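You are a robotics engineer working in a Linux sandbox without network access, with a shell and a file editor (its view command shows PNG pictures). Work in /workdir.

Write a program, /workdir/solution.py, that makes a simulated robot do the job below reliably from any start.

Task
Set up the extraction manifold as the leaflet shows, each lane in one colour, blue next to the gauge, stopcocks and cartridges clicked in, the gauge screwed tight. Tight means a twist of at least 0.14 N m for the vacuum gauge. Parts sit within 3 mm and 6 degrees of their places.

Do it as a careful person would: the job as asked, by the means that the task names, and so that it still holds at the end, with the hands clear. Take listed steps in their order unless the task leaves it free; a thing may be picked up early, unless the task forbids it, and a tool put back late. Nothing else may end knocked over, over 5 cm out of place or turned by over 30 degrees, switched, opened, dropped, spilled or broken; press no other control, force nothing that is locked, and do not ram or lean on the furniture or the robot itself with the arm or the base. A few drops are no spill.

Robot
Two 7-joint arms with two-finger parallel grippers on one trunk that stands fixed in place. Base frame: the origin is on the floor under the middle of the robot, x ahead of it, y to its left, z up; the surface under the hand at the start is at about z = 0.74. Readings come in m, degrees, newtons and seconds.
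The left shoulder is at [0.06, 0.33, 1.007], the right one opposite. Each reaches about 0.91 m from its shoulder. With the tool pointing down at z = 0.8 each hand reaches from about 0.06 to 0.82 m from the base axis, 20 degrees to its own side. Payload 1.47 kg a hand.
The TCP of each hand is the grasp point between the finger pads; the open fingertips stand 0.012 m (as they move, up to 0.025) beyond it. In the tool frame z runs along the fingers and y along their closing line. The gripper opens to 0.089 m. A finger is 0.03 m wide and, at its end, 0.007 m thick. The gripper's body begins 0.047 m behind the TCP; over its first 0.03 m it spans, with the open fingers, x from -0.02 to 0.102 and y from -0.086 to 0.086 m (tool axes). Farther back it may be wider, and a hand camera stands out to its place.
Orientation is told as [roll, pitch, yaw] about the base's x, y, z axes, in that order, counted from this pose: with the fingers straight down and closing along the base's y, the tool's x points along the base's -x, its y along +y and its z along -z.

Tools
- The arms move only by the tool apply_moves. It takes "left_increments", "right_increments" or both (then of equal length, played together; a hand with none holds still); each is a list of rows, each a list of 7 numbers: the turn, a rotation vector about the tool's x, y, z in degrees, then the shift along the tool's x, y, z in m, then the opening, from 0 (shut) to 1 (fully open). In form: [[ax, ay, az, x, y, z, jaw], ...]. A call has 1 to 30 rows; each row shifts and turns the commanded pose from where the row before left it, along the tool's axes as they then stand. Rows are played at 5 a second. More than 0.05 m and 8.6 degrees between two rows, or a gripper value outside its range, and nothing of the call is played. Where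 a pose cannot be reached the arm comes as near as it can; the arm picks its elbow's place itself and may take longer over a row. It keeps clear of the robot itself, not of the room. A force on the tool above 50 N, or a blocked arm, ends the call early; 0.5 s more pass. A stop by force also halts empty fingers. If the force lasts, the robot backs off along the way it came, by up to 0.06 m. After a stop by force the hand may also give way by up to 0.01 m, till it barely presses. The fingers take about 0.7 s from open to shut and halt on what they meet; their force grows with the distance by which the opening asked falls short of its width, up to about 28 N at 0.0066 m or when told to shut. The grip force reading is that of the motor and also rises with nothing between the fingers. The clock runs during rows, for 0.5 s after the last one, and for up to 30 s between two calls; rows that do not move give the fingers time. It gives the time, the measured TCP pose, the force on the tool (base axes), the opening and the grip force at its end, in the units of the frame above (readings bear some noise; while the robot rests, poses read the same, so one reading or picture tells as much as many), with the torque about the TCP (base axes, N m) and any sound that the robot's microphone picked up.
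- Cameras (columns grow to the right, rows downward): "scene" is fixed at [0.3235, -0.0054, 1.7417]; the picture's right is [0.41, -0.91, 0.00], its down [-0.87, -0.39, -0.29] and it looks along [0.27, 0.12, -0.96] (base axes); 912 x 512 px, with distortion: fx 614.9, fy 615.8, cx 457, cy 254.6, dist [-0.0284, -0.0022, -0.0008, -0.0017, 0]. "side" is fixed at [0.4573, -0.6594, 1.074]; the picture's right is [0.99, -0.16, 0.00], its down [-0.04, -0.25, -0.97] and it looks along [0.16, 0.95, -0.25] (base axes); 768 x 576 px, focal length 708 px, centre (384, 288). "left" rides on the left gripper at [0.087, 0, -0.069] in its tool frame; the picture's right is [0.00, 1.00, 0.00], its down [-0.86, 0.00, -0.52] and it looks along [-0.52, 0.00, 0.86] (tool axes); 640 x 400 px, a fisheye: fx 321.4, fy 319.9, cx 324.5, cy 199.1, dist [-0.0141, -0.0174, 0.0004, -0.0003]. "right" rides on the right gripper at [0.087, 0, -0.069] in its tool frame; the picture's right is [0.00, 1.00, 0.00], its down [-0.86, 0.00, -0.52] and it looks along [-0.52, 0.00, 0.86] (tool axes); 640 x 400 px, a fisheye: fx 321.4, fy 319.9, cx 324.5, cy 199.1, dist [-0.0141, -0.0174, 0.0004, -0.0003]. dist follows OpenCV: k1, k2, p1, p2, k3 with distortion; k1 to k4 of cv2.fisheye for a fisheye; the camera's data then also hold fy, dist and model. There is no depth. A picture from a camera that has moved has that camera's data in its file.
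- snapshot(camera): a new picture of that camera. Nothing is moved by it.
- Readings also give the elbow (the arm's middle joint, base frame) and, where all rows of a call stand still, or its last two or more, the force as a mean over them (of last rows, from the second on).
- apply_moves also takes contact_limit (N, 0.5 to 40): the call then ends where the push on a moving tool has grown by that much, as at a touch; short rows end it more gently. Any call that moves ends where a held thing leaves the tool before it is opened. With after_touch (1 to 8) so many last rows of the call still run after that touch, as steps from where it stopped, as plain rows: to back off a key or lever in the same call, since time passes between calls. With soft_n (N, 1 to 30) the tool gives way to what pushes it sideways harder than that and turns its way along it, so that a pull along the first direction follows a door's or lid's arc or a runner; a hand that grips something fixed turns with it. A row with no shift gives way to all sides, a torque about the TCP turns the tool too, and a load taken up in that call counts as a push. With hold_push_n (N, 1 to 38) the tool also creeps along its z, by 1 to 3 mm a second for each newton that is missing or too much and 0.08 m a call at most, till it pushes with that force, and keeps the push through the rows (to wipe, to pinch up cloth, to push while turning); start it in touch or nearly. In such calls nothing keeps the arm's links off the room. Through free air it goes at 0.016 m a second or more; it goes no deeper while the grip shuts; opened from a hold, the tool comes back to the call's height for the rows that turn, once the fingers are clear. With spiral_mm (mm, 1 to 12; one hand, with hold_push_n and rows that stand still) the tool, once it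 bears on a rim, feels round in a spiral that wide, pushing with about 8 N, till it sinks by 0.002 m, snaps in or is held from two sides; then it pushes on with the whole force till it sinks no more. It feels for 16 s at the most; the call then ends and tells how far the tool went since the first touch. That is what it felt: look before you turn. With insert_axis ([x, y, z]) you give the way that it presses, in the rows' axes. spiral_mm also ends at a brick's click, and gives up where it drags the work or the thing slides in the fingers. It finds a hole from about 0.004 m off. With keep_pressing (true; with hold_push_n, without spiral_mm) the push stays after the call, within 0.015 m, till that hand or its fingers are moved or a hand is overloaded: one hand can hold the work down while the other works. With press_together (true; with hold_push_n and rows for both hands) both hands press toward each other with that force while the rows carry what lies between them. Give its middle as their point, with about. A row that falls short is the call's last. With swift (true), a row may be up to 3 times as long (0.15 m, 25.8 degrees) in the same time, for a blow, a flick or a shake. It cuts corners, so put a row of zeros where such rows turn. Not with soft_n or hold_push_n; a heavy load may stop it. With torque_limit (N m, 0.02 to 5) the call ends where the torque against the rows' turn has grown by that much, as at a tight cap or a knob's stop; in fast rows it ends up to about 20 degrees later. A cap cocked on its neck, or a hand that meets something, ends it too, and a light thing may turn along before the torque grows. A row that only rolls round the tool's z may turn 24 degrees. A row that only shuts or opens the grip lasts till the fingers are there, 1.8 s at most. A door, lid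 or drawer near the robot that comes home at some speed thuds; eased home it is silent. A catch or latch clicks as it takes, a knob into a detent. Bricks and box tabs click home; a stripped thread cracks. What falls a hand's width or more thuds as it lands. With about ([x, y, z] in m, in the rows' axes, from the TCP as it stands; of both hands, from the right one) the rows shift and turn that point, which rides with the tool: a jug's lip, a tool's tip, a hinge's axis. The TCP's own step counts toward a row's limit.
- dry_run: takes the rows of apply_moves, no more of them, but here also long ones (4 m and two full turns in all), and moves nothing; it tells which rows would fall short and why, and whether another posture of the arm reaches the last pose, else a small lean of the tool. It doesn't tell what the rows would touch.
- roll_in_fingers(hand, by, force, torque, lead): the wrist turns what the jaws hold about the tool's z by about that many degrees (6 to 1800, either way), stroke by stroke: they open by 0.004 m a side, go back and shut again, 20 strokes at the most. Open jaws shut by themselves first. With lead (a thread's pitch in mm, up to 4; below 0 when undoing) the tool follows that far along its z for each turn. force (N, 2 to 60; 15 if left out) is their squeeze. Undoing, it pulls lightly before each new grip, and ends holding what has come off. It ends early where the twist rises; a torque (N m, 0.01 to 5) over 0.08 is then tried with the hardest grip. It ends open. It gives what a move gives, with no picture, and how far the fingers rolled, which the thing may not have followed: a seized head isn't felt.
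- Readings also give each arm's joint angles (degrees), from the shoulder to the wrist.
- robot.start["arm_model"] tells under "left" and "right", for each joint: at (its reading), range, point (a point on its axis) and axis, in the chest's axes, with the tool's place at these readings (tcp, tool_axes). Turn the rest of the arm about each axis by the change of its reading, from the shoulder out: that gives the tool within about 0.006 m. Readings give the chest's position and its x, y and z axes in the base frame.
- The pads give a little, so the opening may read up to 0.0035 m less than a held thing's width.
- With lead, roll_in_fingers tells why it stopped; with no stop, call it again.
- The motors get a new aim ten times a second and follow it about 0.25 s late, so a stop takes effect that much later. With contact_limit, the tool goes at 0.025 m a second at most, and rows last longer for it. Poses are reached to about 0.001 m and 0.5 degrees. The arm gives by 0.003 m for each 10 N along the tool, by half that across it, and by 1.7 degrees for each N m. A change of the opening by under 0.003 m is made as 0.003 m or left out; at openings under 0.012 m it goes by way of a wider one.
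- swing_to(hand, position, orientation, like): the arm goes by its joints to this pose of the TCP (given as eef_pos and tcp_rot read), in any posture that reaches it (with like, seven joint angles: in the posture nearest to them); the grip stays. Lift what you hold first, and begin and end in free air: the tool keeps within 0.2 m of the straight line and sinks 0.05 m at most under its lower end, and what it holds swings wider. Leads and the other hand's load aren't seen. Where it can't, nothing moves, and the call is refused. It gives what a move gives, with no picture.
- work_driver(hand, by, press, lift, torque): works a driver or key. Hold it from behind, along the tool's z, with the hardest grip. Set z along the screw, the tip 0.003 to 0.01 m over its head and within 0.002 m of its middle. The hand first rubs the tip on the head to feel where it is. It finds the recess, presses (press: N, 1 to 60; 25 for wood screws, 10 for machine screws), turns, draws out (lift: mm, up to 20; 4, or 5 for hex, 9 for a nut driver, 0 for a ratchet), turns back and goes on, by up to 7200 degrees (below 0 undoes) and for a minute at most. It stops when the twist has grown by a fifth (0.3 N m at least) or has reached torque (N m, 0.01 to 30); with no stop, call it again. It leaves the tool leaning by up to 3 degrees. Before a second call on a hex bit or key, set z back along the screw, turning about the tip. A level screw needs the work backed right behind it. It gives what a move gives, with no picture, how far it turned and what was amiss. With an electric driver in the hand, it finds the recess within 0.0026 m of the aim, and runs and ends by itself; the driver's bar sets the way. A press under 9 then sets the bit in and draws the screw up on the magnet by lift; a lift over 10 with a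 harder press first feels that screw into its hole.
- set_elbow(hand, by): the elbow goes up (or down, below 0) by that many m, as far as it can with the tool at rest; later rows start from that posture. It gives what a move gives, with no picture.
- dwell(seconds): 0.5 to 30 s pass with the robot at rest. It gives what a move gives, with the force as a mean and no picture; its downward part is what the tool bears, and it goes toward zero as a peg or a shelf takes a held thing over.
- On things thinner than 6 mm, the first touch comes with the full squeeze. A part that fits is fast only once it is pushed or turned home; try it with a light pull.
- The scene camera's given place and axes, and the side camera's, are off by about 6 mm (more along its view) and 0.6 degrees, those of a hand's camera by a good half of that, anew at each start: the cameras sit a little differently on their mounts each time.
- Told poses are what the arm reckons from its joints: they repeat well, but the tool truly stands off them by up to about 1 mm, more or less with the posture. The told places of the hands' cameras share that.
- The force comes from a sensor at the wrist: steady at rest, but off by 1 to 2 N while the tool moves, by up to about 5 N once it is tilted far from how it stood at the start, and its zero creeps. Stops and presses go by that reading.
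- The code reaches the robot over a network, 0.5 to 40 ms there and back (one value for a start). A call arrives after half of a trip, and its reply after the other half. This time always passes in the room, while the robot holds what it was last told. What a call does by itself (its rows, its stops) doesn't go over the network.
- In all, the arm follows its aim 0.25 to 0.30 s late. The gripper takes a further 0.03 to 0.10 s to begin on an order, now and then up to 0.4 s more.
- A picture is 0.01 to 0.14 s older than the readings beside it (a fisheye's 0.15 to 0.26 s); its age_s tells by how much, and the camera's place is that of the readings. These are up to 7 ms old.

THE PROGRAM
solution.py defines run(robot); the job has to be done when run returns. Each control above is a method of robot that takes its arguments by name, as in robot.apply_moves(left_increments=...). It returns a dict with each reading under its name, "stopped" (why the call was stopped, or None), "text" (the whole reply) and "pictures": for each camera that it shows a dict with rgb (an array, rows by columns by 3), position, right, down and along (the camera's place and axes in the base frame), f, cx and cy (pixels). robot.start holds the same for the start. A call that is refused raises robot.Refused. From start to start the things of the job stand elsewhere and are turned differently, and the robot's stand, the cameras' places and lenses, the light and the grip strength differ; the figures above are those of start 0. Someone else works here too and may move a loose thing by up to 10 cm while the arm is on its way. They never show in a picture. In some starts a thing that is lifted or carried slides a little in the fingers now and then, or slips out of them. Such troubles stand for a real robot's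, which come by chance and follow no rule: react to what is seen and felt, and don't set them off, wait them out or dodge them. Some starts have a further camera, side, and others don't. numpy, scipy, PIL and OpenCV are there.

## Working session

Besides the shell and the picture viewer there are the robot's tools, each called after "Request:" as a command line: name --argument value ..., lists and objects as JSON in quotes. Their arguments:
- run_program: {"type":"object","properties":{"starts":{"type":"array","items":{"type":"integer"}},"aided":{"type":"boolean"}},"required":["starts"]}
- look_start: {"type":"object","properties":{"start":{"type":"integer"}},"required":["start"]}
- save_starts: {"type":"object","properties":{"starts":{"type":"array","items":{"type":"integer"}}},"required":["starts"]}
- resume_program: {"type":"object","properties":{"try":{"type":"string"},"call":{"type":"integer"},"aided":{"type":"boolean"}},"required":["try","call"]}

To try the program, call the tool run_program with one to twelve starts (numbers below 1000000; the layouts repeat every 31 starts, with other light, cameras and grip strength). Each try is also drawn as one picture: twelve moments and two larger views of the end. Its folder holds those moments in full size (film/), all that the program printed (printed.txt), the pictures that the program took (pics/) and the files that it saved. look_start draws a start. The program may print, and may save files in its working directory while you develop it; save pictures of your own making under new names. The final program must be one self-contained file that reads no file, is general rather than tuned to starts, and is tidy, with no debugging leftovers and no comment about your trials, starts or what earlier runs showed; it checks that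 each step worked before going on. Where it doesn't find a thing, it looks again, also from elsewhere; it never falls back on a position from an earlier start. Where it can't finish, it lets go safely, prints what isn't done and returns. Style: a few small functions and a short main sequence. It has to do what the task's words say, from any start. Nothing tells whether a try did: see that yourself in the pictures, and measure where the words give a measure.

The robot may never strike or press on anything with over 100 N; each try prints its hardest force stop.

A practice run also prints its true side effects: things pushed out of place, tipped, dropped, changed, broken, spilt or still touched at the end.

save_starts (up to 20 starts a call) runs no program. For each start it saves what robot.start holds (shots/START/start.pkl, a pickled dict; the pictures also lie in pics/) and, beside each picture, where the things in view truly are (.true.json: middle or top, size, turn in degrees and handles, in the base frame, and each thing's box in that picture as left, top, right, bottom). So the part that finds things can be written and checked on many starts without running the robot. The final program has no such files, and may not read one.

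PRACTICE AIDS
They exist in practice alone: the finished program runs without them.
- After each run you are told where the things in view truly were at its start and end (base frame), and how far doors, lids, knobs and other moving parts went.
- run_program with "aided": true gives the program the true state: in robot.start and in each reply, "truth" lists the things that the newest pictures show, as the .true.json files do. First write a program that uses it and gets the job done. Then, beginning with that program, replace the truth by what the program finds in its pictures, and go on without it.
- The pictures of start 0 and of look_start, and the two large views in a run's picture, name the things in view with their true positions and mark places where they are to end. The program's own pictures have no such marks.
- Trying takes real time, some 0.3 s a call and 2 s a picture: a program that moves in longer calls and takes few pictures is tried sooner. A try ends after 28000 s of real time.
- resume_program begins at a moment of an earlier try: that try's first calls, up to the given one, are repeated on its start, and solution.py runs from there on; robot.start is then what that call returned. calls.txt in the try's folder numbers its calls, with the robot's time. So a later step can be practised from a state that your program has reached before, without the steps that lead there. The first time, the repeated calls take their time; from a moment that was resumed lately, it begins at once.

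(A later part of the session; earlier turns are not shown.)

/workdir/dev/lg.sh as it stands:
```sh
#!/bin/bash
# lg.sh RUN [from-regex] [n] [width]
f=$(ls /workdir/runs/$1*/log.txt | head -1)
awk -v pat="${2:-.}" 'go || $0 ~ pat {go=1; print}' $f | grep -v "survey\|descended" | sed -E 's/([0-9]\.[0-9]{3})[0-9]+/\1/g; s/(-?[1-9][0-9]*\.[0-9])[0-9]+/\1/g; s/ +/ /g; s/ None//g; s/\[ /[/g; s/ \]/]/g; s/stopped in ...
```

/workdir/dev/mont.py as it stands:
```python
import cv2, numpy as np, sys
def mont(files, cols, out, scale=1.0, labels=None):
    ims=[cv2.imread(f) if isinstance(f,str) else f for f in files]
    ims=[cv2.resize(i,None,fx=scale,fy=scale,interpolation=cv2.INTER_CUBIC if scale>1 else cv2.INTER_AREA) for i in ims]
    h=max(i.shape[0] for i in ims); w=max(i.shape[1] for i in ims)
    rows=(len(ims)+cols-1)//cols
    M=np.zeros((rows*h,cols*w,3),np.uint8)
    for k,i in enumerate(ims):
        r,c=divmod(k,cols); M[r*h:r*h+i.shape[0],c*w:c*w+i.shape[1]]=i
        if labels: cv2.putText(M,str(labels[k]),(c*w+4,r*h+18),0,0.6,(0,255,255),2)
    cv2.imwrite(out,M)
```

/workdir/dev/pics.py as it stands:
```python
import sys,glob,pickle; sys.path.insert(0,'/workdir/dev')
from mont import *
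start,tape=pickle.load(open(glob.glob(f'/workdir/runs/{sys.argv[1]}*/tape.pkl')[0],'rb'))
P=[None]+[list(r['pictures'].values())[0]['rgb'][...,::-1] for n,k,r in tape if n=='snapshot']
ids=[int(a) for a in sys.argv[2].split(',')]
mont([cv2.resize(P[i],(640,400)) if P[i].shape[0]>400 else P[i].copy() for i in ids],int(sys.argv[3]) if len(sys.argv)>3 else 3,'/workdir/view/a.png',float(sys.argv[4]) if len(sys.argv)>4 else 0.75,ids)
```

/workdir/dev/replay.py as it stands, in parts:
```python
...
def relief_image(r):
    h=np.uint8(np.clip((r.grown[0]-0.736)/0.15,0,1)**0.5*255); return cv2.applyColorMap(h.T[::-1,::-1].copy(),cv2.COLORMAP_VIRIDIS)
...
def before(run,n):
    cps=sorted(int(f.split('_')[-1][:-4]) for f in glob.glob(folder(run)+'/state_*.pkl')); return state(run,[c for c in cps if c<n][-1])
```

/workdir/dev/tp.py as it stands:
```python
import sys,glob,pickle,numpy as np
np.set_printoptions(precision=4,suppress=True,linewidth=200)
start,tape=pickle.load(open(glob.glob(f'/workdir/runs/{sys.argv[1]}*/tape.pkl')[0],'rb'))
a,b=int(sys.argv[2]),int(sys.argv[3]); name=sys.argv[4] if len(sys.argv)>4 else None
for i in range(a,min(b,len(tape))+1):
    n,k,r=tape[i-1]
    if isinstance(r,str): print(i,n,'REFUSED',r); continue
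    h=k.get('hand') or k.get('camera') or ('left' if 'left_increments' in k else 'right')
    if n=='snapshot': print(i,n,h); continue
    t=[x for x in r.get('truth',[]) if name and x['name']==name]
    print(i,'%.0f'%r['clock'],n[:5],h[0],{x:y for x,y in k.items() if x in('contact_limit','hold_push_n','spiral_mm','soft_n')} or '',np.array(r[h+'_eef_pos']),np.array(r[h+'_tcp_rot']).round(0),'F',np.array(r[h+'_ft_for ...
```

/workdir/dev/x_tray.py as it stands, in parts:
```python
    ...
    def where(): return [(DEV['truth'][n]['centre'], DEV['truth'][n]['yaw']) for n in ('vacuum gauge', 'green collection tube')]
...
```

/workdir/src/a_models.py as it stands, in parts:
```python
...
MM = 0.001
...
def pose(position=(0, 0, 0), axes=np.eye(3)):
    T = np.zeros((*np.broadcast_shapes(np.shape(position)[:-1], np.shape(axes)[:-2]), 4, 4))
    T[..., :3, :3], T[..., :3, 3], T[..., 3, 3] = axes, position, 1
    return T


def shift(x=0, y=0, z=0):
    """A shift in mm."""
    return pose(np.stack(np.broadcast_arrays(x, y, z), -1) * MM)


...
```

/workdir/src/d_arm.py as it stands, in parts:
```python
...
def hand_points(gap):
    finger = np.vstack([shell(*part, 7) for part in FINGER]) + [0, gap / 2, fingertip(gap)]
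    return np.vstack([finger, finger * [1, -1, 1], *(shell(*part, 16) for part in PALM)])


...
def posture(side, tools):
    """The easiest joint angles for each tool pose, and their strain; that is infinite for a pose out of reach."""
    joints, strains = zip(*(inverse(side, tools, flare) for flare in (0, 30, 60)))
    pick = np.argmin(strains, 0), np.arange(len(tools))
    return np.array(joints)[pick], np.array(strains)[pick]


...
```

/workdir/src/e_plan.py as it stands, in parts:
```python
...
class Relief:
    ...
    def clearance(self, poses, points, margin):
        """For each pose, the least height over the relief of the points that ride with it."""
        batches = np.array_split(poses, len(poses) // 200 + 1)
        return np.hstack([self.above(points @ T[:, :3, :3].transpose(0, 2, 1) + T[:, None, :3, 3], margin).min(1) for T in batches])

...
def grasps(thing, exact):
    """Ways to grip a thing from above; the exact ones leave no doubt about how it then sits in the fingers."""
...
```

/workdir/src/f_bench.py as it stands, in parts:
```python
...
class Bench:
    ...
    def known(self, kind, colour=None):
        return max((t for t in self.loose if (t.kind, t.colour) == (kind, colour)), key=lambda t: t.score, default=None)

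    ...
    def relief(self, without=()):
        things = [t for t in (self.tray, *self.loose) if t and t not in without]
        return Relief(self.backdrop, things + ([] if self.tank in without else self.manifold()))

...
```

```bash
cd /workdir; cat dev/g4.py; cat dev/replay.py | head -90; dev/lg.sh 037_start118 "FITTED the blue stopcock" 200 170 | tail -60
```

```text
from replay import *
for run,n in (('036_start108',221),):
    b=before(run,n+1); v=shot(run,n); g=find_gauge(v,np.array(v.truth['vacuum gauge']['centre']),0.04,b.supports(),0.5*MM)
    b.loose=[t for t in b.loose if t.kind!='gauge']+[g]
    hand,plan,goals=plan_for(b,b.right,g,()); print(run,hand.name,plan.cost,plan.width,plan.tool if plan.tool is None else plan.tool[:3,:3].round(2),g.pose[:3,2],goals is not None)
"""replay(run): runs the sources (or the run's own solution.py) on a recorded tape, as long as the calls stay the same."""
import sys,glob,pickle,os
sys.path.insert(0,'/workdir/dev')
from mont import mont
for f in sorted(glob.glob('/workdir/src/[a-y]_*.py'))+['/workdir/dev/z_log.py']: exec(compile(open(f).read(),f,'exec'))
class End(BaseException): pass
def folder(run): return sorted(glob.glob(f'/workdir/runs/{run}*'),key=len)[0]
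class Tape:
    class Refused(Exception): pass
    def __init__(s,run,stop=None,begin=None):
        d=folder(run); s.start,s.tape=pickle.load(open(d+'/tape.pkl','rb')); s.i=0
        state=pickle.load(open(d+'/resumed.pkl','rb')) if os.path.exists(d+'/resumed.pkl') else None
        s.base=state.get('n',189) if state else 0
        if begin:
            state=pickle.load(open(d+f'/state_{begin}.pkl','rb')); s.i=begin-s.base
            s.start=dict(s.start)
            for n,k,r in s.tape[:s.i]:
                if n!='snapshot' and not isinstance(r,str): s.start=r
            DEV['pic']=sum(n=='snapshot' for n,k,r in s.tape[:s.i])
        if state:
            import zlib,base64; DEV['state']=base64.b64encode(zlib.compress(pickle.dumps(state)))
        s.stop=stop and stop-s.base
    def __getattr__(s,name):
        def call(**kw):
            if s.i>=len(s.tape) or s.i==s.stop: raise End()
            n,k,r=s.tape[s.i]; s.i+=1
            if n!=name: print('DIVERGED at',s.i+s.base,n,name); raise End()
            if isinstance(r,str): raise s.Refused(r)
            return r
        return call
VIEWS=[]; BENCH=[]
_vi=View.__init__
def _init(s,*a): _vi(s,*a); VIEWS.append(s); s.truth=dict(DEV['truth'])
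View.__init__=_init
_bi=Bench.__init__
def _binit(s,*a): _bi(s,*a); BENCH.append(s)
Bench.__init__=_binit
def replay(run,stop=None,quiet=True,begin=None):
    DEV['file']=open('/tmp/replay.log','w') if quiet else sys.stdout; DEV['n']=0
    try: main_run(Taped(Tape(run,stop,begin)))
    except End: return sys.exc_info()[2]
    except Exception: print(traceback.format_exc()[-400:]); return sys.exc_info()[2]
def frame(tb,name):
    out=None
    while tb:
        if tb.tb_frame.f_code.co_name==name: out=tb.tb_frame.f_locals
        tb=tb.tb_next
    return out
def state(run,n):
    """bench at a checkpoint"""
    DEV['file']=open('/tmp/replay.log','w'); t=Taped(Tape(run,None,n)); b=Bench(t); checkpoint(b,job()); return b
def shot(run,n,mounts=None):
    """view of the snapshot that is call n"""
    t=Tape(run); name,k,r=t.tape[n-1-t.base]; cam=k['camera']; pic=r['pictures'][cam]
    if cam=='scene': v=View(pic,pose(pic['position'],np.array([pic['right'],pic['down'],pic['along']]).T))
    else:
        last=sorted(glob.glob(folder(run)+'/state_*.pkl'),key=lambda f:int(f.split('_')[-1][:-4]))
        m=pickle.load(open(last[-1],'rb'))['mounts'][cam=='right'] if last else CAMERA
        a=Arm(t,cam); a.reply=[x for nm,_,x in t.tape[:n-1-t.base] if nm!='snapshot' and not isinstance(x,str)][-1]; v=View(pic,a.tool@m); v.tool=a.tool
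    v.truth={x['name']:x for x in r.get('truth',[])}; return v
def draw(v,things,scale=1):
    im=cv2.resize(v.picture['rgb'][...,::-1],None,fx=scale,fy=scale,interpolation=cv2.INTER_CUBIC)
    for t in things:
        for p,pts in (moved(t.pose,t.solids) if isinstance(t,Thing) else t):
            if p is None: continue
            uv=(v.pixels(pts)+0.5)*scale-0.5
            cv2.polylines(im,[cv2.convexHull(np.int32(uv*16))],True,(255,0,255),1,cv2.LINE_AA,4)
    return im
def crop(v,point,things=(),half=50,scale=4):
    c=np.int32(v.pixels(np.asarray(point,float))); im=draw(v,things,scale); im=cv2.copyMakeBorder(im,*[half*scale]*4,cv2.BORDER_CONSTANT)
    return im[c[1]*scale:(c[1]+2*half)*scale,c[0]*scale:(c[0]+2*half)*scale].copy()
def relief_image(r):
    h=np.uint8(np.clip((r.grown[0]-0.736)/0.15,0,1)**0.5*255); return cv2.applyColorMap(h.T[::-1,::-1].copy(),cv2.COLORMAP_VIRIDIS)
def callof(run,p):
    t=Tape(run); return [i+1+t.base for i,x in enumerate(t.tape) if x[0]=='snapshot'][p-1]
def before(run,n):
    cps=sorted(int(f.split('_')[-1][:-4]) for f in glob.glob(folder(run)+'/state_*.pkl')); return state(run,[c for c in cps if c<n][-1])
 970 #571 p96 awkward blue cartridge inf [err [-0.6 -0.5 0.5] tilt 89]
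 978 #575 p97 TROUBLE blue cartridge could not be picked up 
 978 #575 p97 ===== blue cartridge
 992 #584 p99 inspect blue cartridge 0.067 0.012 0.426 0.038 [0.167 -0.046 0.] [err [-418.3 55.5 163.5] tilt 89]
 994 #587 p100 inspect blue stopcock 0.984 0.009 0.712 0.006 [2.6 0.926 0.] [err [1.1 0.1 0.] yaw -0.8]
 994 #587 p100 awkward blue cartridge inf [err [1. -4. 0.5] tilt 89]
 997 #590 p101 make room blue cartridge inf inf 9 [err [-0.8 -0.5 0.5] tilt 89]
 997 #590 p101 awkward blue cartridge inf [err [-0.8 -0.5 0.5] tilt 89]
 1006 #594 p102 make room blue cartridge inf inf 9 [err [-0.7 -0.3 0.5] tilt 89]
 1006 #594 p102 awkward blue cartridge inf [err [-0.7 -0.3 0.5] tilt 89]
 1012 #597 p103 make room blue cartridge inf inf 9 [err [-0.6 -0.3 0.5] tilt 89]
 1012 #597 p103 awkward blue cartridge inf [err [-0.6 -0.3 0.5] tilt 89]
 1020 #601 p104 make room blue cartridge inf inf 9 [err [-0.6 -0.1 0.5] tilt 89]
 1020 #601 p104 awkward blue cartridge inf [err [-0.6 -0.1 0.5] tilt 89]
 1026 #604 p105 make room blue cartridge inf inf 9 [err [-0.3 0. 0.5] tilt 89]
 1026 #604 p105 awkward blue cartridge inf [err [-0.3 0. 0.5] tilt 89]
 1035 #608 p106 make room blue cartridge inf inf 9 [err [-0.5 -0.3 0.5] tilt 89]
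 1035 #608 p106 awkward blue cartridge inf [err [-0.5 -0.3 0.5] tilt 89]
 1041 #611 p107 make room blue cartridge inf inf 9 [err [-0.5 -0.4 0.5] tilt 89]
 1041 #611 p107 awkward blue cartridge inf [err [-0.5 -0.4 0.5] tilt 89]
 1050 #615 p108 TROUBLE blue cartridge could not be picked up 
 1050 #615 p108 ===== blue cartridge
 1060 #624 p110 inspect blue cartridge 0.066 0.012 0.410 0.037 [-0.787 0.199 0.] [err [-419.2 55.8 163.5] tilt 89]
 1062 #627 p111 inspect blue stopcock 0.920 0.009 0.686 0.005 [2.2 0.818 0.] [err [0.7 0.1 0.] yaw -0.7]
 1062 #627 p111 awkward blue cartridge inf [err [1. -4. 0.5] tilt 89]
 1065 #630 p112 make room blue cartridge inf inf 9 [err [-0.3 -0.3 0.5] tilt 89]
 1065 #630 p112 awkward blue cartridge inf [err [-0.3 -0.3 0.5] tilt 89]
 1074 #634 p113 make room blue cartridge inf inf 9 [err [-0.5 -0.2 0.5] tilt 89]
 1074 #634 p113 awkward blue cartridge inf [err [-0.5 -0.2 0.5] tilt 89]
 1080 #637 p114 make room blue cartridge inf inf 9 [err [-0.5 -0.3 0.5] tilt 89]
 1080 #637 p114 awkward blue cartridge inf [err [-0.5 -0.3 0.5] tilt 89]
 1089 #641 p115 make room blue cartridge inf inf 9 [err [-0.3 -0.3 0.5] tilt 89]
 1089 #641 p115 awkward blue cartridge inf [err [-0.3 -0.3 0.5] tilt 89]
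 1096 #644 p116 make room blue cartridge inf inf 9 [err [-0.3 -0.3 0.5] tilt 89]
 1096 #644 p116 awkward blue cartridge inf [err [-0.3 -0.3 0.5] tilt 89]
 1104 #648 p117 make room blue cartridge inf inf 9 [err [-0.7 -0.5 0.5] tilt 89]
 1104 #648 p117 awkward blue cartridge inf [err [-0.7 -0.5 0.5] tilt 89]
 1111 #651 p118 make room blue cartridge inf inf 9 [err [-0.7 -0.5 0.5] tilt 89]
 1111 #651 p118 awkward blue cartridge inf [err [-0.7 -0.5 0.5] tilt 89]
 1120 #655 p119 TROUBLE blue cartridge could not be picked up 
 1120 #655 p119 ===== blue cartridge
 1134 #664 p121 inspect blue cartridge 0.076 0.014 0.451 0.041 [-6.7 -1.5 0.] [err [-425.2 54. 163.5] tilt 89]
 1136 #667 p122 inspect blue stopcock 0.971 0.009 0.702 0.006 [2.9 1.1 0.] [err [1.4 0.4 0.] yaw -0.7]
 1136 #667 p122 awkward blue cartridge inf [err [1. -4. 0.5] tilt 89]
 1141 #670 p123 make room blue cartridge inf inf 9 [err [-0.2 -0.6 0.5] tilt 89]
 1141 #670 p123 awkward blue cartridge inf [err [-0.2 -0.6 0.5] tilt 89]
 1150 #674 p124 make room blue cartridge inf inf 9 [err [-0.9 -0.7 0.5] tilt 89]
 1150 #674 p124 awkward blue cartridge inf [err [-0.9 -0.7 0.5] tilt 89]
 1156 #677 p125 make room blue cartridge inf inf 9 [err [-0.9 -0.5 0.5] tilt 89]
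 1156 #677 p125 awkward blue cartridge inf [err [-0.9 -0.5 0.5] tilt 89]
 1165 #681 p126 make room blue cartridge inf inf 9 [err [-0.3 0.1 0.5] tilt 89]
 1165 #681 p126 awkward blue cartridge inf [err [-0.3 0.1 0.5] tilt 89]
 1171 #684 p127 make room blue cartridge inf inf 9 [err [-0.3 -0. 0.5] tilt 89]
 1171 #684 p127 awkward blue cartridge inf [err [-0.3 -0. 0.5] tilt 89]
 1180 #688 p128 make room blue cartridge inf inf 9 [err [-0.7 -0.3 0.5] tilt 89]
 1180 #688 p128 awkward blue cartridge inf [err [-0.7 -0.3 0.5] tilt 89]
 1186 #691 p129 make room blue cartridge inf inf 9 [err [-0.7 -0.3 0.5] tilt 89]
 1186 #691 p129 awkward blue cartridge inf [err [-0.7 -0.3 0.5] tilt 89]
 1195 #695 p130 TROUBLE blue cartridge could not be picked up 
 1202 #699 p130 END cpu 245.7
```

```bash
cd /workdir; dev/lg.sh 037_start118 "===== blue cartridge" 32 200; cd dev; python3 tp.py 037_start118 1 700 "blue cartridge" 2>&1 | head -30
```

```text
1 2 swing l  [0.4505 0.3897 1.0471] [-0. -1. 90.] F [-0.1  0.  -0.1] w 0.0888 0.1   ([0.881, -0.137, 0.748], -114.0, 88)
2 4 swing l  [0.33   0.6603 1.0003] [   0.    0. -180.] F [ 0.5 -0.3  0.4] w 0.0888 0.0   ([0.881, -0.137, 0.748], -114.0, 88)
3 6 swing r  [ 0.4538 -0.426   1.0539] [  2.  -3. -90.] F [ 0.3 -0.3  0.2] w 0.0888 0.1   ([0.881, -0.137, 0.748], -114.0, 88)
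4 8 swing r  [ 0.33   -0.6606  0.9996] [  -0.   -0. -180.] F [-0.2 -0.3  0.3] w 0.0888 0.1   ([0.881, -0.137, 0.748], -114.0, 88)
5 snapshot scene
6 18 swing l  [0.4315 0.1365 0.8948] [ 0. -0. 38.] F [ 0.1 -0.1 -0.3] w 0.0888 0.0   ([0.881, -0.137, 0.748], -114.0, 88)
7 18 apply l  [0.4323 0.1368 0.8948] [ 0. -0. 38.] F [-0.2 -0.1  0. ] w 0.0888 0.0   ([0.881, -0.137, 0.748], -114.0, 88)
8 snapshot left
9 20 swing l  [0.4324 0.1367 0.8949] [ 0. -0. 88.] F [ 0.1 -0.2 -0.1] w 0.0888 0.0   ([0.881, -0.137, 0.748], -114.0, 88)
10 22 swing l  [0.4323 0.1366 0.8949] [  0.  -0. 138.] F [ 0.2 -0.1  0. ] w 0.0888 0.1   ([0.881, -0.137, 0.748], -114.0, 88)
11 23 apply l  [0.4323 0.1367 0.8949] [  0.  -0. 137.] F [ 0.2 -0.1  0. ] w 0.0888 0.1   ([0.881, -0.137, 0.748], -114.0, 88)
12 snapshot left
13 25 swing l  [0.4324 0.1368 0.8949] [   0.   -0. -172.] F [-0.3 -0.3 -0.3] w 0.0888 0.1   ([0.881, -0.137, 0.748], -114.0, 88)
14 26 swing l  [0.432  0.1373 0.8948] [   0.   -0. -122.] F [-0.2 -0.4 -0.2] w 0.0888 0.0   ([0.881, -0.137, 0.748], -114.0, 88)
15 27 apply l  [0.432  0.1372 0.8948] [   0.   -0. -122.] F [-0.2 -0.3 -0.2] w 0.0888 0.1   ([0.881, -0.137, 0.748], -114.0, 88)
16 snapshot left
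17 30 swing l  [0.4779 0.4167 0.9468] [   0.    0. -151.] F [ 0.  -0.3 -0.3] w 0.0888 0.1   ([0.881, -0.137, 0.748], -114.0, 88)
18 32 swing l  [0.3297 0.6602 1.0005] [   0.    0. -180.] F [ 0.  -0.1  0.1] w 0.0888 0.1   ([0.881, -0.137, 0.748], -114.0, 88)
19 snapshot scene
20 42 swing l  [0.4275 0.1429 0.8751] [ 0. -0. 38.] F [ 0.  -0.4 -0.1] w 0.0888 0.1   ([0.881, -0.137, 0.748], -114.0, 88)
21 44 apply l  [0.4276 0.1429 0.8752] [ 0. -0. 38.] F [ 0.  -0.2  0. ] w 0.0297 0.0   ([0.881, -0.137, 0.748], -114.0, 88)
22 snapshot left
23 45 apply l  [0.4287 0.1431 0.8755] [ 0. -0. 38.] F [-0.1 -0.3 -0.1] w 0.0297 0.0   ([0.881, -0.137, 0.748], -114.0, 88)
24 48 apply l {'contact_limit': 4} [0.4285 0.1435 0.8254] [-0.  0. 38.] F [-0.3 -0.1  0.1] w 0.0297 0.0   ([0.881, -0.137, 0.748], -114.0, 88)
25 49 apply l  [0.4285 0.1435 0.8254] [-0.  0. 38.] F [-0.1 -0.2  0.2] w 0.0181 27.9   ([0.881, -0.137, 0.748], -114.0, 88)
26 51 apply l  [0.4283 0.1434 0.9053] [-0.  0. 38.] F [-0.2 -0.3 -1.3] w 0.0181 27.9   ([0.881, -0.137, 0.748], -114.0, 88)
27 53 swing l  [0.7049 0.1192 0.9451] [  0. -10.  26.] F [ 0.   0.1 -1.1] w 0.0181 27.9   ([0.881, -0.137, 0.748], -114.0, 88)
28 54 apply l  [0.7045 0.1192 0.9452] [  0. -10.  26.] F [-0.2 -0.2 -1.5] w 0.0181 27.7   ([0.881, -0.137, 0.748], -114.0, 88)
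29 snapshot left
30 55 swing l  [0.6598 0.1348 0.9399] [-0.  0. 24.] F [-0.3  0.  -0.7] w 0.0181 27.8   ([0.881, -0.137, 0.748], -114.0, 88)
```

```bash
cd /workdir; cat dev/lg.sh; grep -n "blue cartridge" runs/037_start118/*log* runs/037_start118/printed.txt 2>/dev/null | head -5; ls runs/037_start118 | head -40
```

```text
#!/bin/bash
# lg.sh RUN [from-regex] [n] [width]
f=$(ls /workdir/runs/$1*/log.txt | head -1)
awk -v pat="${2:-.}" 'go || $0 ~ pat {go=1; print}' $f | grep -v "survey\|descended" | sed -E 's/([0-9]\.[0-9]{3})[0-9]+/\1/g; s/(-?[1-9][0-9]*\.[0-9])[0-9]+/\1/g; s/ +/ /g; s/ None//g; s/\[ /[/g; s/ \]/]/g; s/stopped in row.*measured one/SANK/; s/the //g; s/np.int64//' | cut -c1-${4:-150} | head -${3:-80}
runs/037_start118/log.txt:2:    8 #5 p1 survey the rack@[0.432 0.137 0.77 ] the lid@[0.675 0.374 0.77 ] the gauge@[ 0.55  -0.103  0.782] the blue cartridge@[ 0.891 -0.136  0.749] the blue stopcock@[ 0.601 -0.063  0.772] the blue tube@[ 0.647 -0.145  0.805] the green stopcock@[ 0.693 -0.063  0.772] the green cartridge@[ 0.6   -0.103  0.793] the yellow cartridge@[ 0.692 -0.104  0.793] the yellow stopcock@[ 0.74  -0.064  0.772] the yellow tube@[0.821 0.163 0.799] the yellow tube@[ 0.6   -0.144  0.805] the red cartridge@[ 0.555 -0.24   0.749] the red stopcock@[ 0.621 -0.21   0.746] the red tube@[ 0.693 -0.144  0.805] tank 0.66 tray 0.72 [err [ 1.6 -8.4  0. ] yaw 2.0]
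runs/037_start118/log.txt:5:   32 #19 p5 survey the rack@[0.432 0.137 0.77 ] the lid@[0.675 0.374 0.77 ] the gauge@[ 0.55  -0.103  0.782] the blue cartridge@[ 0.891 -0.136  0.749] the blue stopcock@[ 0.601 -0.063  0.772] the blue tube@[ 0.647 -0.144  0.805] the green stopcock@[ 0.693 -0.063  0.772] the green cartridge@[ 0.6   -0.103  0.793] the yellow cartridge@[ 0.692 -0.104  0.793] the yellow stopcock@[ 0.74  -0.064  0.772] the yellow tube@[0.821 0.163 0.799] the yellow tube@[ 0.599 -0.144  0.805] the red cartridge@[ 0.555 -0.24   0.749] the red stopcock@[ 0.621 -0.21   0.746] the red tube@[ 0.693 -0.144  0.805] tank 0.66 tray 0.73 [err [ 1.6 -8.4  0. ] yaw 2.0]
runs/037_start118/log.txt:158:  633 #369 p53 ===== the blue cartridge
runs/037_start118/log.txt:159:  633 #369 p53 awkward the blue cartridge 36.364 [err [-0.2 -0.4  0.5] tilt 88]
runs/037_start118/log.txt:160:  639 #373 p54 make room the blue cartridge 35.178 35.178 None 9 [err [-0.   0.3  0.5] tilt 88]
calls.txt
film
film.png
log.txt
pics
printed.txt
resumed.pkl
solution.py
state_118.pkl
state_140.pkl
state_161.pkl
state_182.pkl
state_19.pkl
state_205.pkl
state_246.pkl
state_285.pkl
state_321.pkl
state_369.pkl
state_379.pkl
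state_38.pkl
state_420.pkl
state_460.pkl
state_489.pkl
state_513.pkl
state_53.pkl
state_541.pkl
state_575.pkl
state_615.pkl
state_655.pkl
state_75.pkl
state_96.pkl
tape.pkl
```

```bash
cd /workdir; sed -n 158,190p runs/037_start118/log.txt | cut -c1-200; cd dev; python3 pics.py 037_start118 54,55,56,57,58,59 3 0.7
```

```text
  633 #369 p53 ===== the blue cartridge
  633 #369 p53 awkward the blue cartridge 36.364 [err [-0.2 -0.4  0.5] tilt 88]
  639 #373 p54 make room the blue cartridge 35.178 35.178 None 9 [err [-0.   0.3  0.5] tilt 88]
  647 #376 p55 hover the blue cartridge 35.178 False ((0.80661523), ([-0.073,  0.427,  0.   ]), None) [err [-0.1  0.8  0.5] tilt 88]
  647 #376 p55 plan right 34.852 aside 0.059 [0.6 0.5 0.6] [ 0.5  0.4 -0.8]
  653 #378 p55 descended [-0.607 -0.25   0.362] None
  654 #379 p55 TROUBLE the fingers missed the blue cartridge 
  654 #379 p55 ===== the blue cartridge
  664 #385 p56 survey the blue cartridge@[ 0.889 -0.042  0.749] the green cartridge@[ 0.593 -0.098  0.793] the yellow cartridge@[ 0.686 -0.098  0.793] the red cartridge@[ 0.551 -0.234  0.749] tank 0.9
  671 #389 p57 inspect the blue cartridge 0.09561269 0.017 0.50559723 0.045 [-0.022  0.452  0.   ] [err [-418.4   56.   163.5] tilt 89]
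  673 #392 p58 inspect the blue stopcock 0.99549025 0.014 0.8938007 0.010 [3.085 1.238 0.   ] [err [1.6 0.4 0. ] yaw -0.5]
  673 #392 p58 awkward the blue cartridge inf [err [ 1.  -4.   0.5] tilt 89]
  676 #395 p59 make room the blue cartridge inf inf None 9 [err [-0.6 -0.5  0.5] tilt 89]
  676 #395 p59 awkward the blue cartridge inf [err [-0.6 -0.5  0.5] tilt 89]
  685 #399 p60 make room the blue cartridge inf inf None 9 [err [-1.  -0.5  0.5] tilt 89]
  685 #399 p60 awkward the blue cartridge inf [err [-1.  -0.5  0.5] tilt 89]
  691 #402 p61 make room the blue cartridge inf inf None 9 [err [-1.  -0.5  0.5] tilt 89]
  691 #402 p61 awkward the blue cartridge inf [err [-1.  -0.5  0.5] tilt 89]
  699 #406 p62 make room the blue cartridge inf inf None 9 [err [-0.3 -0.3  0.5] tilt 89]
  699 #406 p62 awkward the blue cartridge inf [err [-0.3 -0.3  0.5] tilt 89]
  705 #409 p63 make room the blue cartridge inf inf None 9 [err [-0.3 -0.3  0.5] tilt 89]
  705 #409 p63 awkward the blue cartridge inf [err [-0.3 -0.3  0.5] tilt 89]
  713 #413 p64 make room the blue cartridge inf inf None 9 [err [-0.8 -0.5  0.5] tilt 89]
  713 #413 p64 awkward the blue cartridge inf [err [-0.8 -0.5  0.5] tilt 89]
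  718 #416 p65 make room the blue cartridge inf inf None 9 [err [-0.8 -0.7  0.5] tilt 89]
  718 #416 p65 awkward the blue cartridge inf [err [-0.8 -0.7  0.5] tilt 89]
  727 #420 p66 TROUBLE the blue cartridge could not be picked up 
  727 #420 p66 ===== the blue cartridge
  734 #425 p67 survey the blue cartridge@[ 0.889 -0.042  0.749] the green cartridge@[ 0.593 -0.098  0.793] the yellow cartridge@[ 0.686 -0.098  0.793] the red cartridge@[ 0.551 -0.234  0.749] tank 0.9
  741 #429 p68 inspect the blue cartridge 0.09052336 0.016 0.44259945 0.040 [-0.709  1.191  0.   ] [err [-419.5   56.5  163.5] tilt 89]
  742 #432 p69 inspect the blue stopcock 1.0196526 0.015 0.9045899 0.010 [2.94  1.408 0.   ] [err [1.1 0.4 0. ] yaw -1.0]
  742 #432 p69 awkward the blue cartridge inf [err [ 1.  -4.   0.5] tilt 89]
  746 #435 p70 make room the blue cartridge inf inf None 9 [err [-0.4 -0.1  0.5] tilt 89]
```

View /workdir/view/a.png

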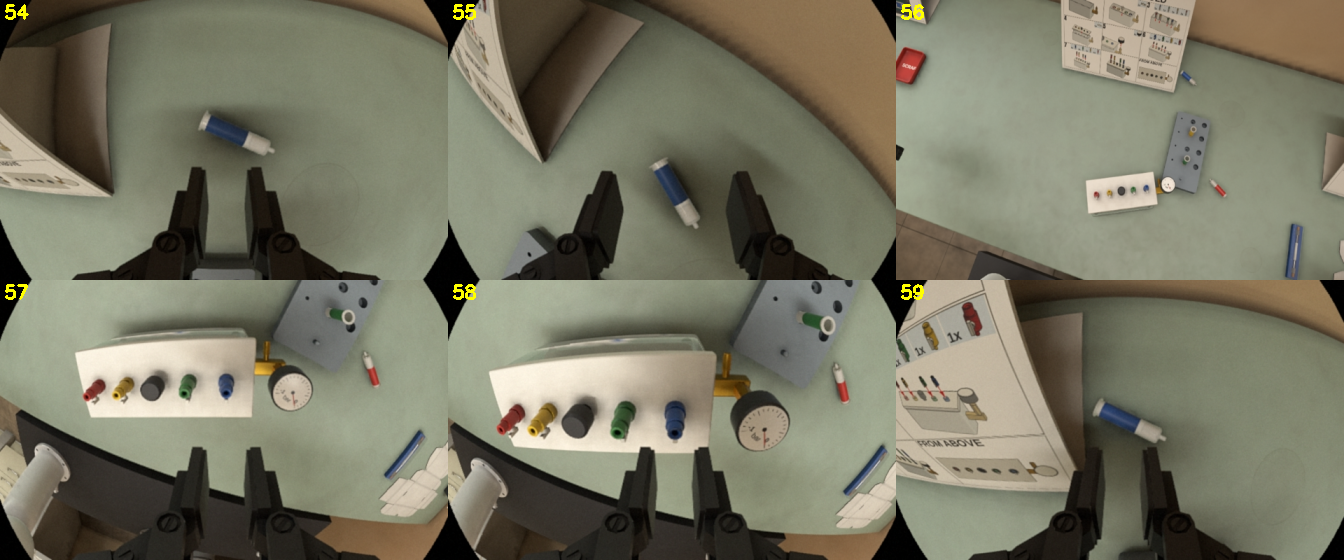

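```bash
cd /workdir/dev; python3 tp.py 037_start118 370 386 "blue cartridge" 2>&1 | cut -c1-190; grep -i -n "moved\|someone\|nudg" ../runs/037_start118/calls.txt ../runs/037_start118/printed.txt | head
```

```text
370 636 swing r  [0.655  0.0597 0.8946] [ 15.   2. -79.] F [ 0.3 -0.5  0.4] w 0.0208 0.1   ([0.881, -0.137, 0.748], -114.0, 88)
371 638 swing r  [ 0.8414 -0.1268  0.8498] [ -0.  30. 180.] F [-0.1 -0.8  0.6] w 0.0208 0.0   ([0.881, -0.137, 0.748], -114.0, 88)
372 639 apply r  [ 0.8412 -0.1266  0.8497] [ -0.  30. 180.] F [ 0.  -0.8  0.5] w 0.0208 0.1   ([0.881, -0.137, 0.748], -114.0, 88)
373 snapshot right
374 646 swing r  [ 0.8768 -0.1369  0.846 ] [  -0.   40. -144.] F [-0.2  0.   0.3] w 0.0208 0.1   ([0.881, -0.137, 0.748], -114.0, 88)
375 647 apply r  [ 0.8768 -0.1369  0.846 ] [  -0.   40. -144.] F [-0.2 -0.1  0.4] w 0.0589 0.1   ([0.881, -0.137, 0.748], -114.0, 88)
376 snapshot right
377 649 apply r  [ 0.8768 -0.136   0.8463] [   0.   40. -144.] F [ 0.  -0.4  0.6] w 0.0589 0.0   ([0.881, -0.137, 0.748], -114.0, 88)
378 653 apply r {'contact_limit': 4} [ 0.876  -0.1367  0.7706] [  -0.   40. -144.] F [ 0.2 -0.7  0.8] w 0.0589 0.0   ([0.883, -0.049, 0.748], -28.0, 89)
379 654 apply r  [ 0.8759 -0.1368  0.7703] [  -0.   40. -144.] F [0.4 0.  0.7] w 0.0 22.2   ([0.883, -0.049, 0.748], -28.0, 89)
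380 656 apply l  [0.3304 0.6603 1.0201] [  0.   0. 180.] F [ 0.3 -1.5 -0.2] w 0.0305 0.1   ([0.883, -0.049, 0.748], -28.0, 89)
381 657 apply r  [ 0.8759 -0.1368  0.7703] [  -0.   40. -144.] F [ 0.4 -0.2  0.7] w 0.02 0.1   ([0.883, -0.049, 0.748], -28.0, 89)
382 659 apply r  [ 0.8757 -0.1376  0.8487] [  -0.   40. -144.] F [ 0.3 -0.3  0.7] w 0.02 0.1   ([0.883, -0.049, 0.748], -28.0, 89)
383 662 swing r  [ 0.7115 -0.5222  0.9644] [   3.   21. -158.] F [-0.3 -0.6  1.1] w 0.02 0.1   ([0.883, -0.049, 0.748], -28.0, 89)
384 664 swing r  [ 0.3314 -0.6598  0.9996] [  0.   0. 180.] F [ 0.4 -0.5  1.3] w 0.02 0.0   ([0.883, -0.049, 0.748], -28.0, 89)
385 snapshot scene
386 667 swing r  [ 0.5351 -0.3762  1.0038] [   0.   -0. -168.] F [0.2 0.  0.7] w 0.02 0.0   ([0.883, -0.049, 0.748], -28.0, 89)
```

```bash
cd /workdir; cat src/a_models.py | sed -n 1,179p
```

```text
"""Sets up the extraction manifold: rack, tubes, lid, gauge, stopcocks and cartridges.

Poses are 4 x 4 matrices in the base frame. Each thing is described as a few convex solids. It is found by drawing
those solids as a camera would see them and matching the drawing with the picture. The same solids make up a relief
of the bench, against which grasps and ways are checked.
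"""
import copy
import functools
import itertools
from collections import Counter, namedtuple
from dataclasses import dataclass, replace

import cv2
import numpy as np
from numpy.linalg import inv, norm
from scipy.optimize import least_squares
from scipy.spatial.transform import Rotation

MM = 0.001
TABLE, TRAY_TOP = 0.74, 0.762
CORNER = np.array([0.15, -0.6])  # the near right corner of the part of the bench that is looked at
LANES = {'blue': 73, 'green': 35, 'yellow': -35, 'red': -73}  # mm along the tank, toward the gauge
HUES = {'blue': (225, 0.53), 'green': (126, 0.35), 'yellow': (41, 0.63), 'red': (0, 0.57)}  # hue, saturation
HANDLES = -90  # where the stopcocks' handles are to point, in the tank's frame
TONES = {'light': 1, 'pale': 0.3, 'none': 0, 'dark': -1}
SHADES = {'body': -0.06, 'flank': 0.02, 'lit': 0.15}  # of a stopcock and its white handle

# In mm. Of all kinds: the height of the top, the width in the grip, the height of the seat over the bench, and how
# far above its seat the thing meets the rim. Of the small parts also: the middle of the colour, where the part is
# held when it lies, and its height in the tray.
Kind = namedtuple('Kind', 'top width seat entry band waist stowed', defaults=(0, 0, 0))
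KINDS = {
    'rack': Kind(76, 18, 10, 85),
    'tube': Kind(68, 16, 14, 36, 59, 56, 6),
    'lid': Kind(56, 22, 80, 15),
    'gauge': Kind(36, 42, 102, 7, 20, 24, 22),
    'stopcock': Kind(24, 13, 118.5, 7, 10, 17.5, 22),
    'cartridge': Kind(64, 15, 142.5, 8, 41, 32, 12),
}
PLATES, PARTS = ('rack', 'lid'), ('tube', 'stopcock', 'cartridge')


class Trouble(Exception):
    """Something did not go as planned."""


# ---------------------------------------------------------------- geometry

def pose(position=(0, 0, 0), axes=np.eye(3)):
    T = np.zeros((*np.broadcast_shapes(np.shape(position)[:-1], np.shape(axes)[:-2]), 4, 4))
    T[..., :3, :3], T[..., :3, 3], T[..., 3, 3] = axes, position, 1
    return T


def shift(x=0, y=0, z=0):
    """A shift in mm."""
    return pose(np.stack(np.broadcast_arrays(x, y, z), -1) * MM)


def rotation(axis, degrees):
    i, j = {'x': (1, 2), 'y': (2, 0), 'z': (0, 1)}[axis]
    R = np.tile(np.eye(3), (*np.shape(degrees), 1, 1))
    R[..., i, i] = R[..., j, j] = np.cos(np.radians(degrees))
    R[..., j, i] = np.sin(np.radians(degrees))
    R[..., i, j] = -R[..., j, i]
    return R


def turn(axis, degrees):
    return pose(axes=rotation(axis, degrees))


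def flat(x, y, z, yaw):
    return pose([x, y, z], rotation('z', yaw))


def carry(T, points):
    return np.asarray(points) @ T[:3, :3].T + T[:3, 3]


def bearing(v):
    return np.degrees(np.arctan2(v[..., 1], v[..., 0]))


def wrap(degrees):
    return (degrees + 180) % 360 - 180


def apart(p, q):
    """The distance between two points, seen from above."""
    return norm(np.asarray(p)[..., :2] - np.asarray(q)[..., :2], axis=-1)


# ---------------------------------------------------------------- shapes (mm)

def rod(paint, z0, z1, radius, x=0, y=0):
    a = np.linspace(0, 2 * np.pi, 24, endpoint=False)
    return paint, MM * np.array([[x + radius * np.cos(t), y + radius * np.sin(t), z] for z in (z0, z1) for t in a])


def box(paint, xs, ys, zs):
    return paint, MM * np.array(list(itertools.product(xs, ys, zs)))


def moved(T, solids):
    return [(paint, carry(T, points)) for paint, points in solids]


def ring(colour):
    return [rod(colour, 38.6, 38.8, 13.4, LANES[colour]), rod('none', 38.8, 39, 9.6, LANES[colour])]


def port(colour):
    return [rod(colour, 30.5, 38, 7.5, LANES[colour])]


HANDLE = [box('light', (6.4, 10), (-3, 3), (6, 12)), box('light', (10, 13.2), (-1.6, 1.6), (2.5, 15.5))]
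BRASS = [box('yellow', (99, 147), (-8, 8), (48, 68)), box('yellow', (121.3, 127.7), (9, 33), (54, 59)),
         rod('yellow', 68, 101, 7, 137), rod('yellow', 101, 111, 3.5, 137)]
FEET = [rod('dark', 1, 1.5, 6.5, x, y) for x in (-87, 87) for y in (-30.5, 30.5)]
WALLS = [box(None, (-99, 99), (s * 35, s * 42), (0, 95)) for s in (-1, 1)]
WALLS += [box(None, (s * 92, s * 99), (-42, 42), (0, 95)) for s in (-1, 1)]


@functools.cache
def shape(kind, colour=None):
    """The solids of a thing, with z up as it is fitted and x toward the gauge. Those without paint aren't drawn."""
    if kind == 'stopcock':
        return [rod(colour, -7, 0, 2), rod(colour, 0, 16, 6.5), rod(colour, 16, 24, 5.2)]
    if kind == 'cartridge':
        return [rod('light', -6, 0, 2), rod('light', 0, 22.5, 7.5), rod(colour, 22.5, 59.5, 7.5),
                rod('light', 59.5, 62.5, 7.5), rod('light', 62.5, 64, 9.5), rod('none', 64, 64.1, 6.3)]
    if kind == 'tube':
        return [rod('pale', 2, 52, 8), rod(colour, 52, 66, 8), rod('light', 66, 68, 8), rod('pale', 68, 68.1, 6.7)]
    if kind == 'gauge':
        return [rod('yellow', 0, 12, 8), rod('dark', 12, 35.8, 21), rod('light', 35.8, 36, 19.5)]
    if kind == 'rack':
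        return [box(None, (-91.5, 91.5), (-33.5, 33.5), (0, 4)), box('light', (-91.5, 91.5), (-23, 23), (36.5, 38.5)),
                *sum(map(ring, LANES), []), rod(None, 40, 76, 9)]
    if kind == 'lid':
        return [box(None, (-102, 102), (-44, 44), (0, 30)), box('light', (-102, 102), (-44, 44), (29, 30)),
                *sum(map(port, LANES), []), rod('dark', 36, 56, 11)]
    if kind == 'tank':
        return BRASS + FEET + WALLS
    return [box('slate', (-116.5, 116.5), (-56.5, 56.5), (0, 22)), rod(None, 22, 31, 4, -85), rod(None, 22, 31, 4, 85)]


@dataclass(eq=False)
class Thing:
    kind: str
    colour: str = None
    pose: np.ndarray = None
    score: float = 0  # how well it matched the picture
    twist: float = None  # where a stopcock's handle points, about its own z

    def __str__(self):
        return f'the {self.colour} {self.kind}' if self.colour else f'the {self.kind}'

    @property
    def solids(self):
        solids = shape(self.kind, self.colour)
        if self.kind == 'tube' and self.lying:  # it stands out from the tray by its brightness, from the bench by its hue
            return [rod('light' if self.pose[2, 3] > TRAY_TOP else 'white', 2, 52, 7), *solids[1:]]
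        return solids + ([] if self.twist is None else moved(turn('z', self.twist), HANDLE))

    @property
    def lying(self):
        return abs(self.pose[2, 2]) < 0.8

    @property
    def upright(self):
        return self.pose[2, 2] > 0.8

    @property
    def middle(self):
        return self.at(KINDS[self.kind].band if self.kind in (*PARTS, 'gauge') else 30)

    def at(self, height):
        return carry(self.pose, [0, 0, height * MM])
```

```bash
cd /workdir; sed -n '/def find_backdrop/,/^def level_under/p' src/c_find.py; cd dev; cat > w13.py <<'E'
from replay import *
b=before('037_start118',421)
b.survey=None
t=b.known('cartridge','blue'); print(t.middle,t.pose[:3,2], t.score)
rel=b.relief([t])
im=relief_image(rel); cv2.imwrite('/workdir/view/a.png',cv2.resize(im,None,fx=1.3,fy=1.3))
for arm in (b.right,b.left):
    tools,widths,gaps,costs=map(np.array,zip(*grasps(t,False)))
    st=posture(arm.side,tools)[1]; st2=posture(arm.side,shift(z=90)@tools)[1]
    cl=np.array([rel.clearance(tools[k:k+1],hand_points(round(gaps[k],3)),1.5)[0] for k in range(len(tools))])
    print(arm.name,len(tools),np.isfinite(st).sum(),np.isfinite(st2).sum(),(cl>MM).sum(),(np.isfinite(st)&(cl>MM)).sum())
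    ok=np.isfinite(st)
    for k in np.where(ok)[0][np.argsort(-cl[ok])][:6]: print(cl[k].round(3),tools[k][:3,2].round(2),tools[k][:3,1].round(2),gaps[k].round(3),st[k].round(1),st2[k].round(1))
E
python3 w13.py
```

```text
def find_backdrop(view, things):
    """A cautious relief of whatever large thing stands at the back of the bench, such as the leaflet."""
    for thing in things:
        view.erase('paper', moved(thing.pose, thing.solids))
    mask = view.from_above(['paper'], CORNER, Relief.SIZE, TABLE, Relief.CELL)[0] > 0.5
    mask = cv2.morphologyEx(mask.astype(np.uint8), cv2.MORPH_CLOSE, np.ones((7, 7)))
    mask = cv2.morphologyEx(mask, cv2.MORPH_OPEN, np.ones((25, 25)))
    mask[:, :int(0.4 / Relief.CELL)] = 0
    mask = cv2.morphologyEx(mask, cv2.MORPH_CLOSE, np.ones((61, 61)))
    return TABLE - 0.004 + np.minimum(2.4 * Relief.CELL * np.cumsum(mask, 1, np.float32), 0.35)


def level_under(point, supports):
[ 0.888 -0.038  0.749] [0.422 0.906 0.035] 0.79712945
right 1728 2 16 114 0
-0.13 [ 0.86  0.08 -0.5 ] [ 0.09 -1.    0.  ] 0.078 7.7 3.6
-0.138 [ 0.86  0.08 -0.5 ] [ 0.09 -1.    0.  ] 0.072 7.7 3.6
left 1728 0 0 114 0
```

View /workdir/view/a.png

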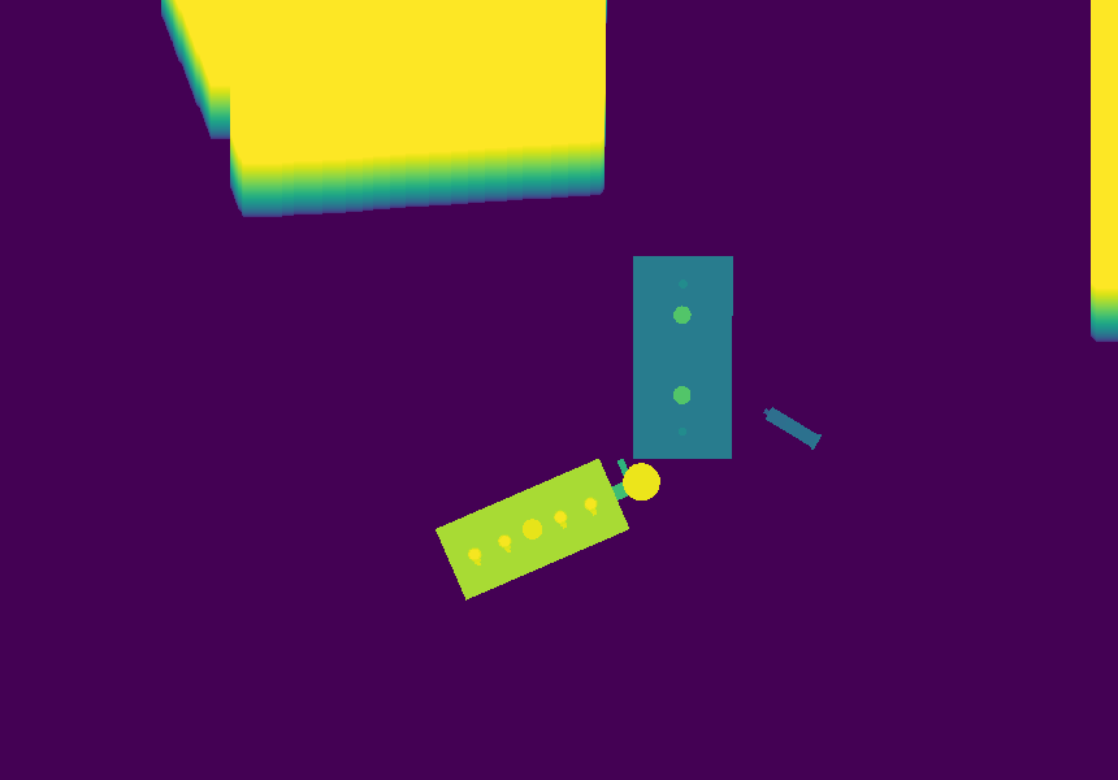

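```bash
cd /workdir/dev; cat a5.py | head -50; python3 a5.py 030 031 032 033 036 037 2>&1 | cut -c1-170 | tail -50
```

```text
"""final true misses of the fitted parts, from the tapes"""
import sys; sys.path.insert(0,'/workdir/dev')
from replay import *
for d in sorted(sum([glob.glob(f'/workdir/runs/{p}*') for p in sys.argv[1:]],[])):
    run=os.path.basename(d)
    try: t=Tape(run)
    except Exception: continue
    T={}
    for n,k,r in t.tape:
        if not isinstance(r,str): T.update({x['name']:x for x in r.get('truth',[])})
    if 'manifold lid' not in T: continue
    lid=T['manifold lid']; L=flat(*lid['centre'][:2],TABLE,lid['yaw'])
    out=[]
    for kind,z in (('stopcock',0.867),('cartridge',0.910)):
        for c in LANES:
            x=T[f'{c} {kind}']; p=carry(inv(L),x['centre'])/MM-[LANES[c],-3.35*(kind=='stopcock'),(z-TABLE)/MM]
            out.append('%4.1f/%d'%(norm(p),x['tilt']) + ('/%d'%wrap(x['yaw']-lid['yaw']) if kind=='stopcock' else '') if norm(p)<20 else ' -- ')
    print(run,*out)
030_start81  0.5/0/2  0.6/0/2  0.1/0/1  0.9/0/-1  0.4/0  0.4/0  0.4/0  0.6/1
030_start82  1.3/0/-3  1.0/0/-2  0.7/0/1  0.6/0/-3  0.7/0  0.7/0  0.3/0  0.7/0
030_start85  0.4/0/-1  1.0/0/-2  1.3/0/0  0.9/0/0  0.3/0  1.1/1  0.6/0  1.6/1
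030_start86  0.1/0/0  0.3/0/-1  1.0/0/-2  0.4/0/-1  0.7/0  0.4/0  1.1/2  0.7/2
030_start87  0.7/0/3  0.8/0/0  1.2/0/1  1.4/0/-2  0.5/0  1.3/1  0.8/1  0.5/0
030_start91  0.2/0/0  0.6/0/0  1.1/0/1  0.7/0/0  0.4/0  0.2/0  0.9/0  0.6/2
030_start92  0.9/0/0  0.7/0/1  1.0/0/0  1.3/0/0  0.4/0  0.4/0  0.8/1  0.6/1
030_start93  0.8/0/2  0.5/0/0  0.3/0/4  0.5/0/3  0.6/0  1.6/1  0.3/0  0.8/1
031_start76  --   0.4/0/-1  --   0.4/0/3  --   --   --   -- 
031_start79  1.2/0/-1  0.6/0/2  0.9/0/-2  0.5/0/-1  0.4/0  0.2/0  0.2/1  0.4/1
031_start80  1.3/0/1  1.1/0/0  0.4/0/3  0.3/0/1  0.5/0  0.7/1  0.7/0  0.7/0
032_start0  --   --   --   --   --   --   --   -- 
032_start1  --   --   --   --   --   --   --   -- 
032_start2  --   --   --   --   --   --   --   -- 
032_start3  --   --   --   --   --   --   --   -- 
032_start4  --   --   --   --   --   --   --   -- 
032_start5  --   --   --   --   --   --   --   -- 
032_start6  --   --   --   --   --   --   --   -- 
032_start7  --   --   --   --   --   --   --   -- 
033_start104  0.7/0/1  0.3/0/2  0.3/0/1  0.2/0/0  0.5/0  1.2/1  0.6/1  0.5/0
033_start107  0.7/0/0  1.2/0/3  0.7/0/1  0.6/0/4  0.7/0  0.7/0  0.3/1  0.6/1
033_start110  0.1/0/-2  1.4/0/-3  1.5/0/0  1.6/0/-1  0.4/0  0.4/0  2.0/2  1.9/2
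033_start111  0.5/0/-1  0.7/0/3  0.7/0/2  1.0/0/0  0.7/0  0.1/0  0.1/0  0.5/1
033_start94  0.9/0/2  0.6/0/2  1.3/0/1  0.7/0/3  0.2/0  0.7/0  0.7/0  0.2/1
033_start95  1.5/0/-1  0.8/0/0  0.6/0/0  0.3/0/3  0.7/1  0.5/1  0.5/0  0.7/1
033_start96  1.5/0/0  0.8/0/0  1.1/0/2  1.4/0/1  0.7/0  0.9/0  0.5/1  1.0/1
033_start97  0.3/0/3  0.7/0/0  0.7/0/2  0.7/0/-2  1.0/1  0.0/0  0.0/0  1.0/1
036_start100  1.2/0/-3  0.6/0/-1  0.9/0/0  0.5/0/0  0.4/0  0.2/1  0.2/0  1.2/2
036_start102  0.3/0/-1  0.5/0/-2  0.4/0/2  0.3/0/-1  0.7/0  0.7/0  0.4/1  0.9/0
036_start106  1.1/0/-2  1.1/0/-2  1.0/0/0  0.4/0/1  0.7/0  1.1/1  0.4/0  0.7/0
036_start108  --   --   --   --   --   --   --   -- 
036_start109  0.5/0/0  0.8/0/-2  0.8/0/0  0.9/0/-2  0.6/1  1.3/1  0.1/0  1.1/2
036_start112  0.5/0/-2  0.9/0/-1  0.6/0/-2  1.2/0/0  0.4/0  1.1/1  0.9/0  1.9/2
037_start113  0.5/0/0  0.3/0/-2  0.7/0/1  0.7/0/-2  0.8/0  0.3/0  0.3/0  0.8/1
037_start114  0.7/0/1  0.4/0/1  1.1/0/3  0.8/0/0  0.2/0  0.4/0  0.4/0  0.2/1
037_start115  1.1/0/-3  0.9/0/-2  0.3/0/-1  0.1/0/1  0.3/1  0.6/0  0.4/0  1.0/2
037_start116  0.6/0/-2  0.6/0/2  0.6/0/-2  0.6/0/1  1.0/0  1.0/1  1.7/2  1.0/2
037_start117  0.3/0/0  0.3/0/0  0.3/0/-1  0.7/0/2  1.0/1  0.0/1  0.0/0  0.0/0
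037_start118  0.6/0/0  0.4/0/3  0.8/0/1  0.7/0/-1  --   1.0/1  1.1/1  0.8/0
037_start119  0.2/0/5  1.1/0/-4  0.7/0/-3  0.7/0/-2  0.6/0  0.2/0  0.9/1  1.0/0
037_start120  0.4/0/-3  0.1/0/2  0.3/0/-1  0.9/0/2  1.9/1  1.2/1  1.1/1  0.3/1
```

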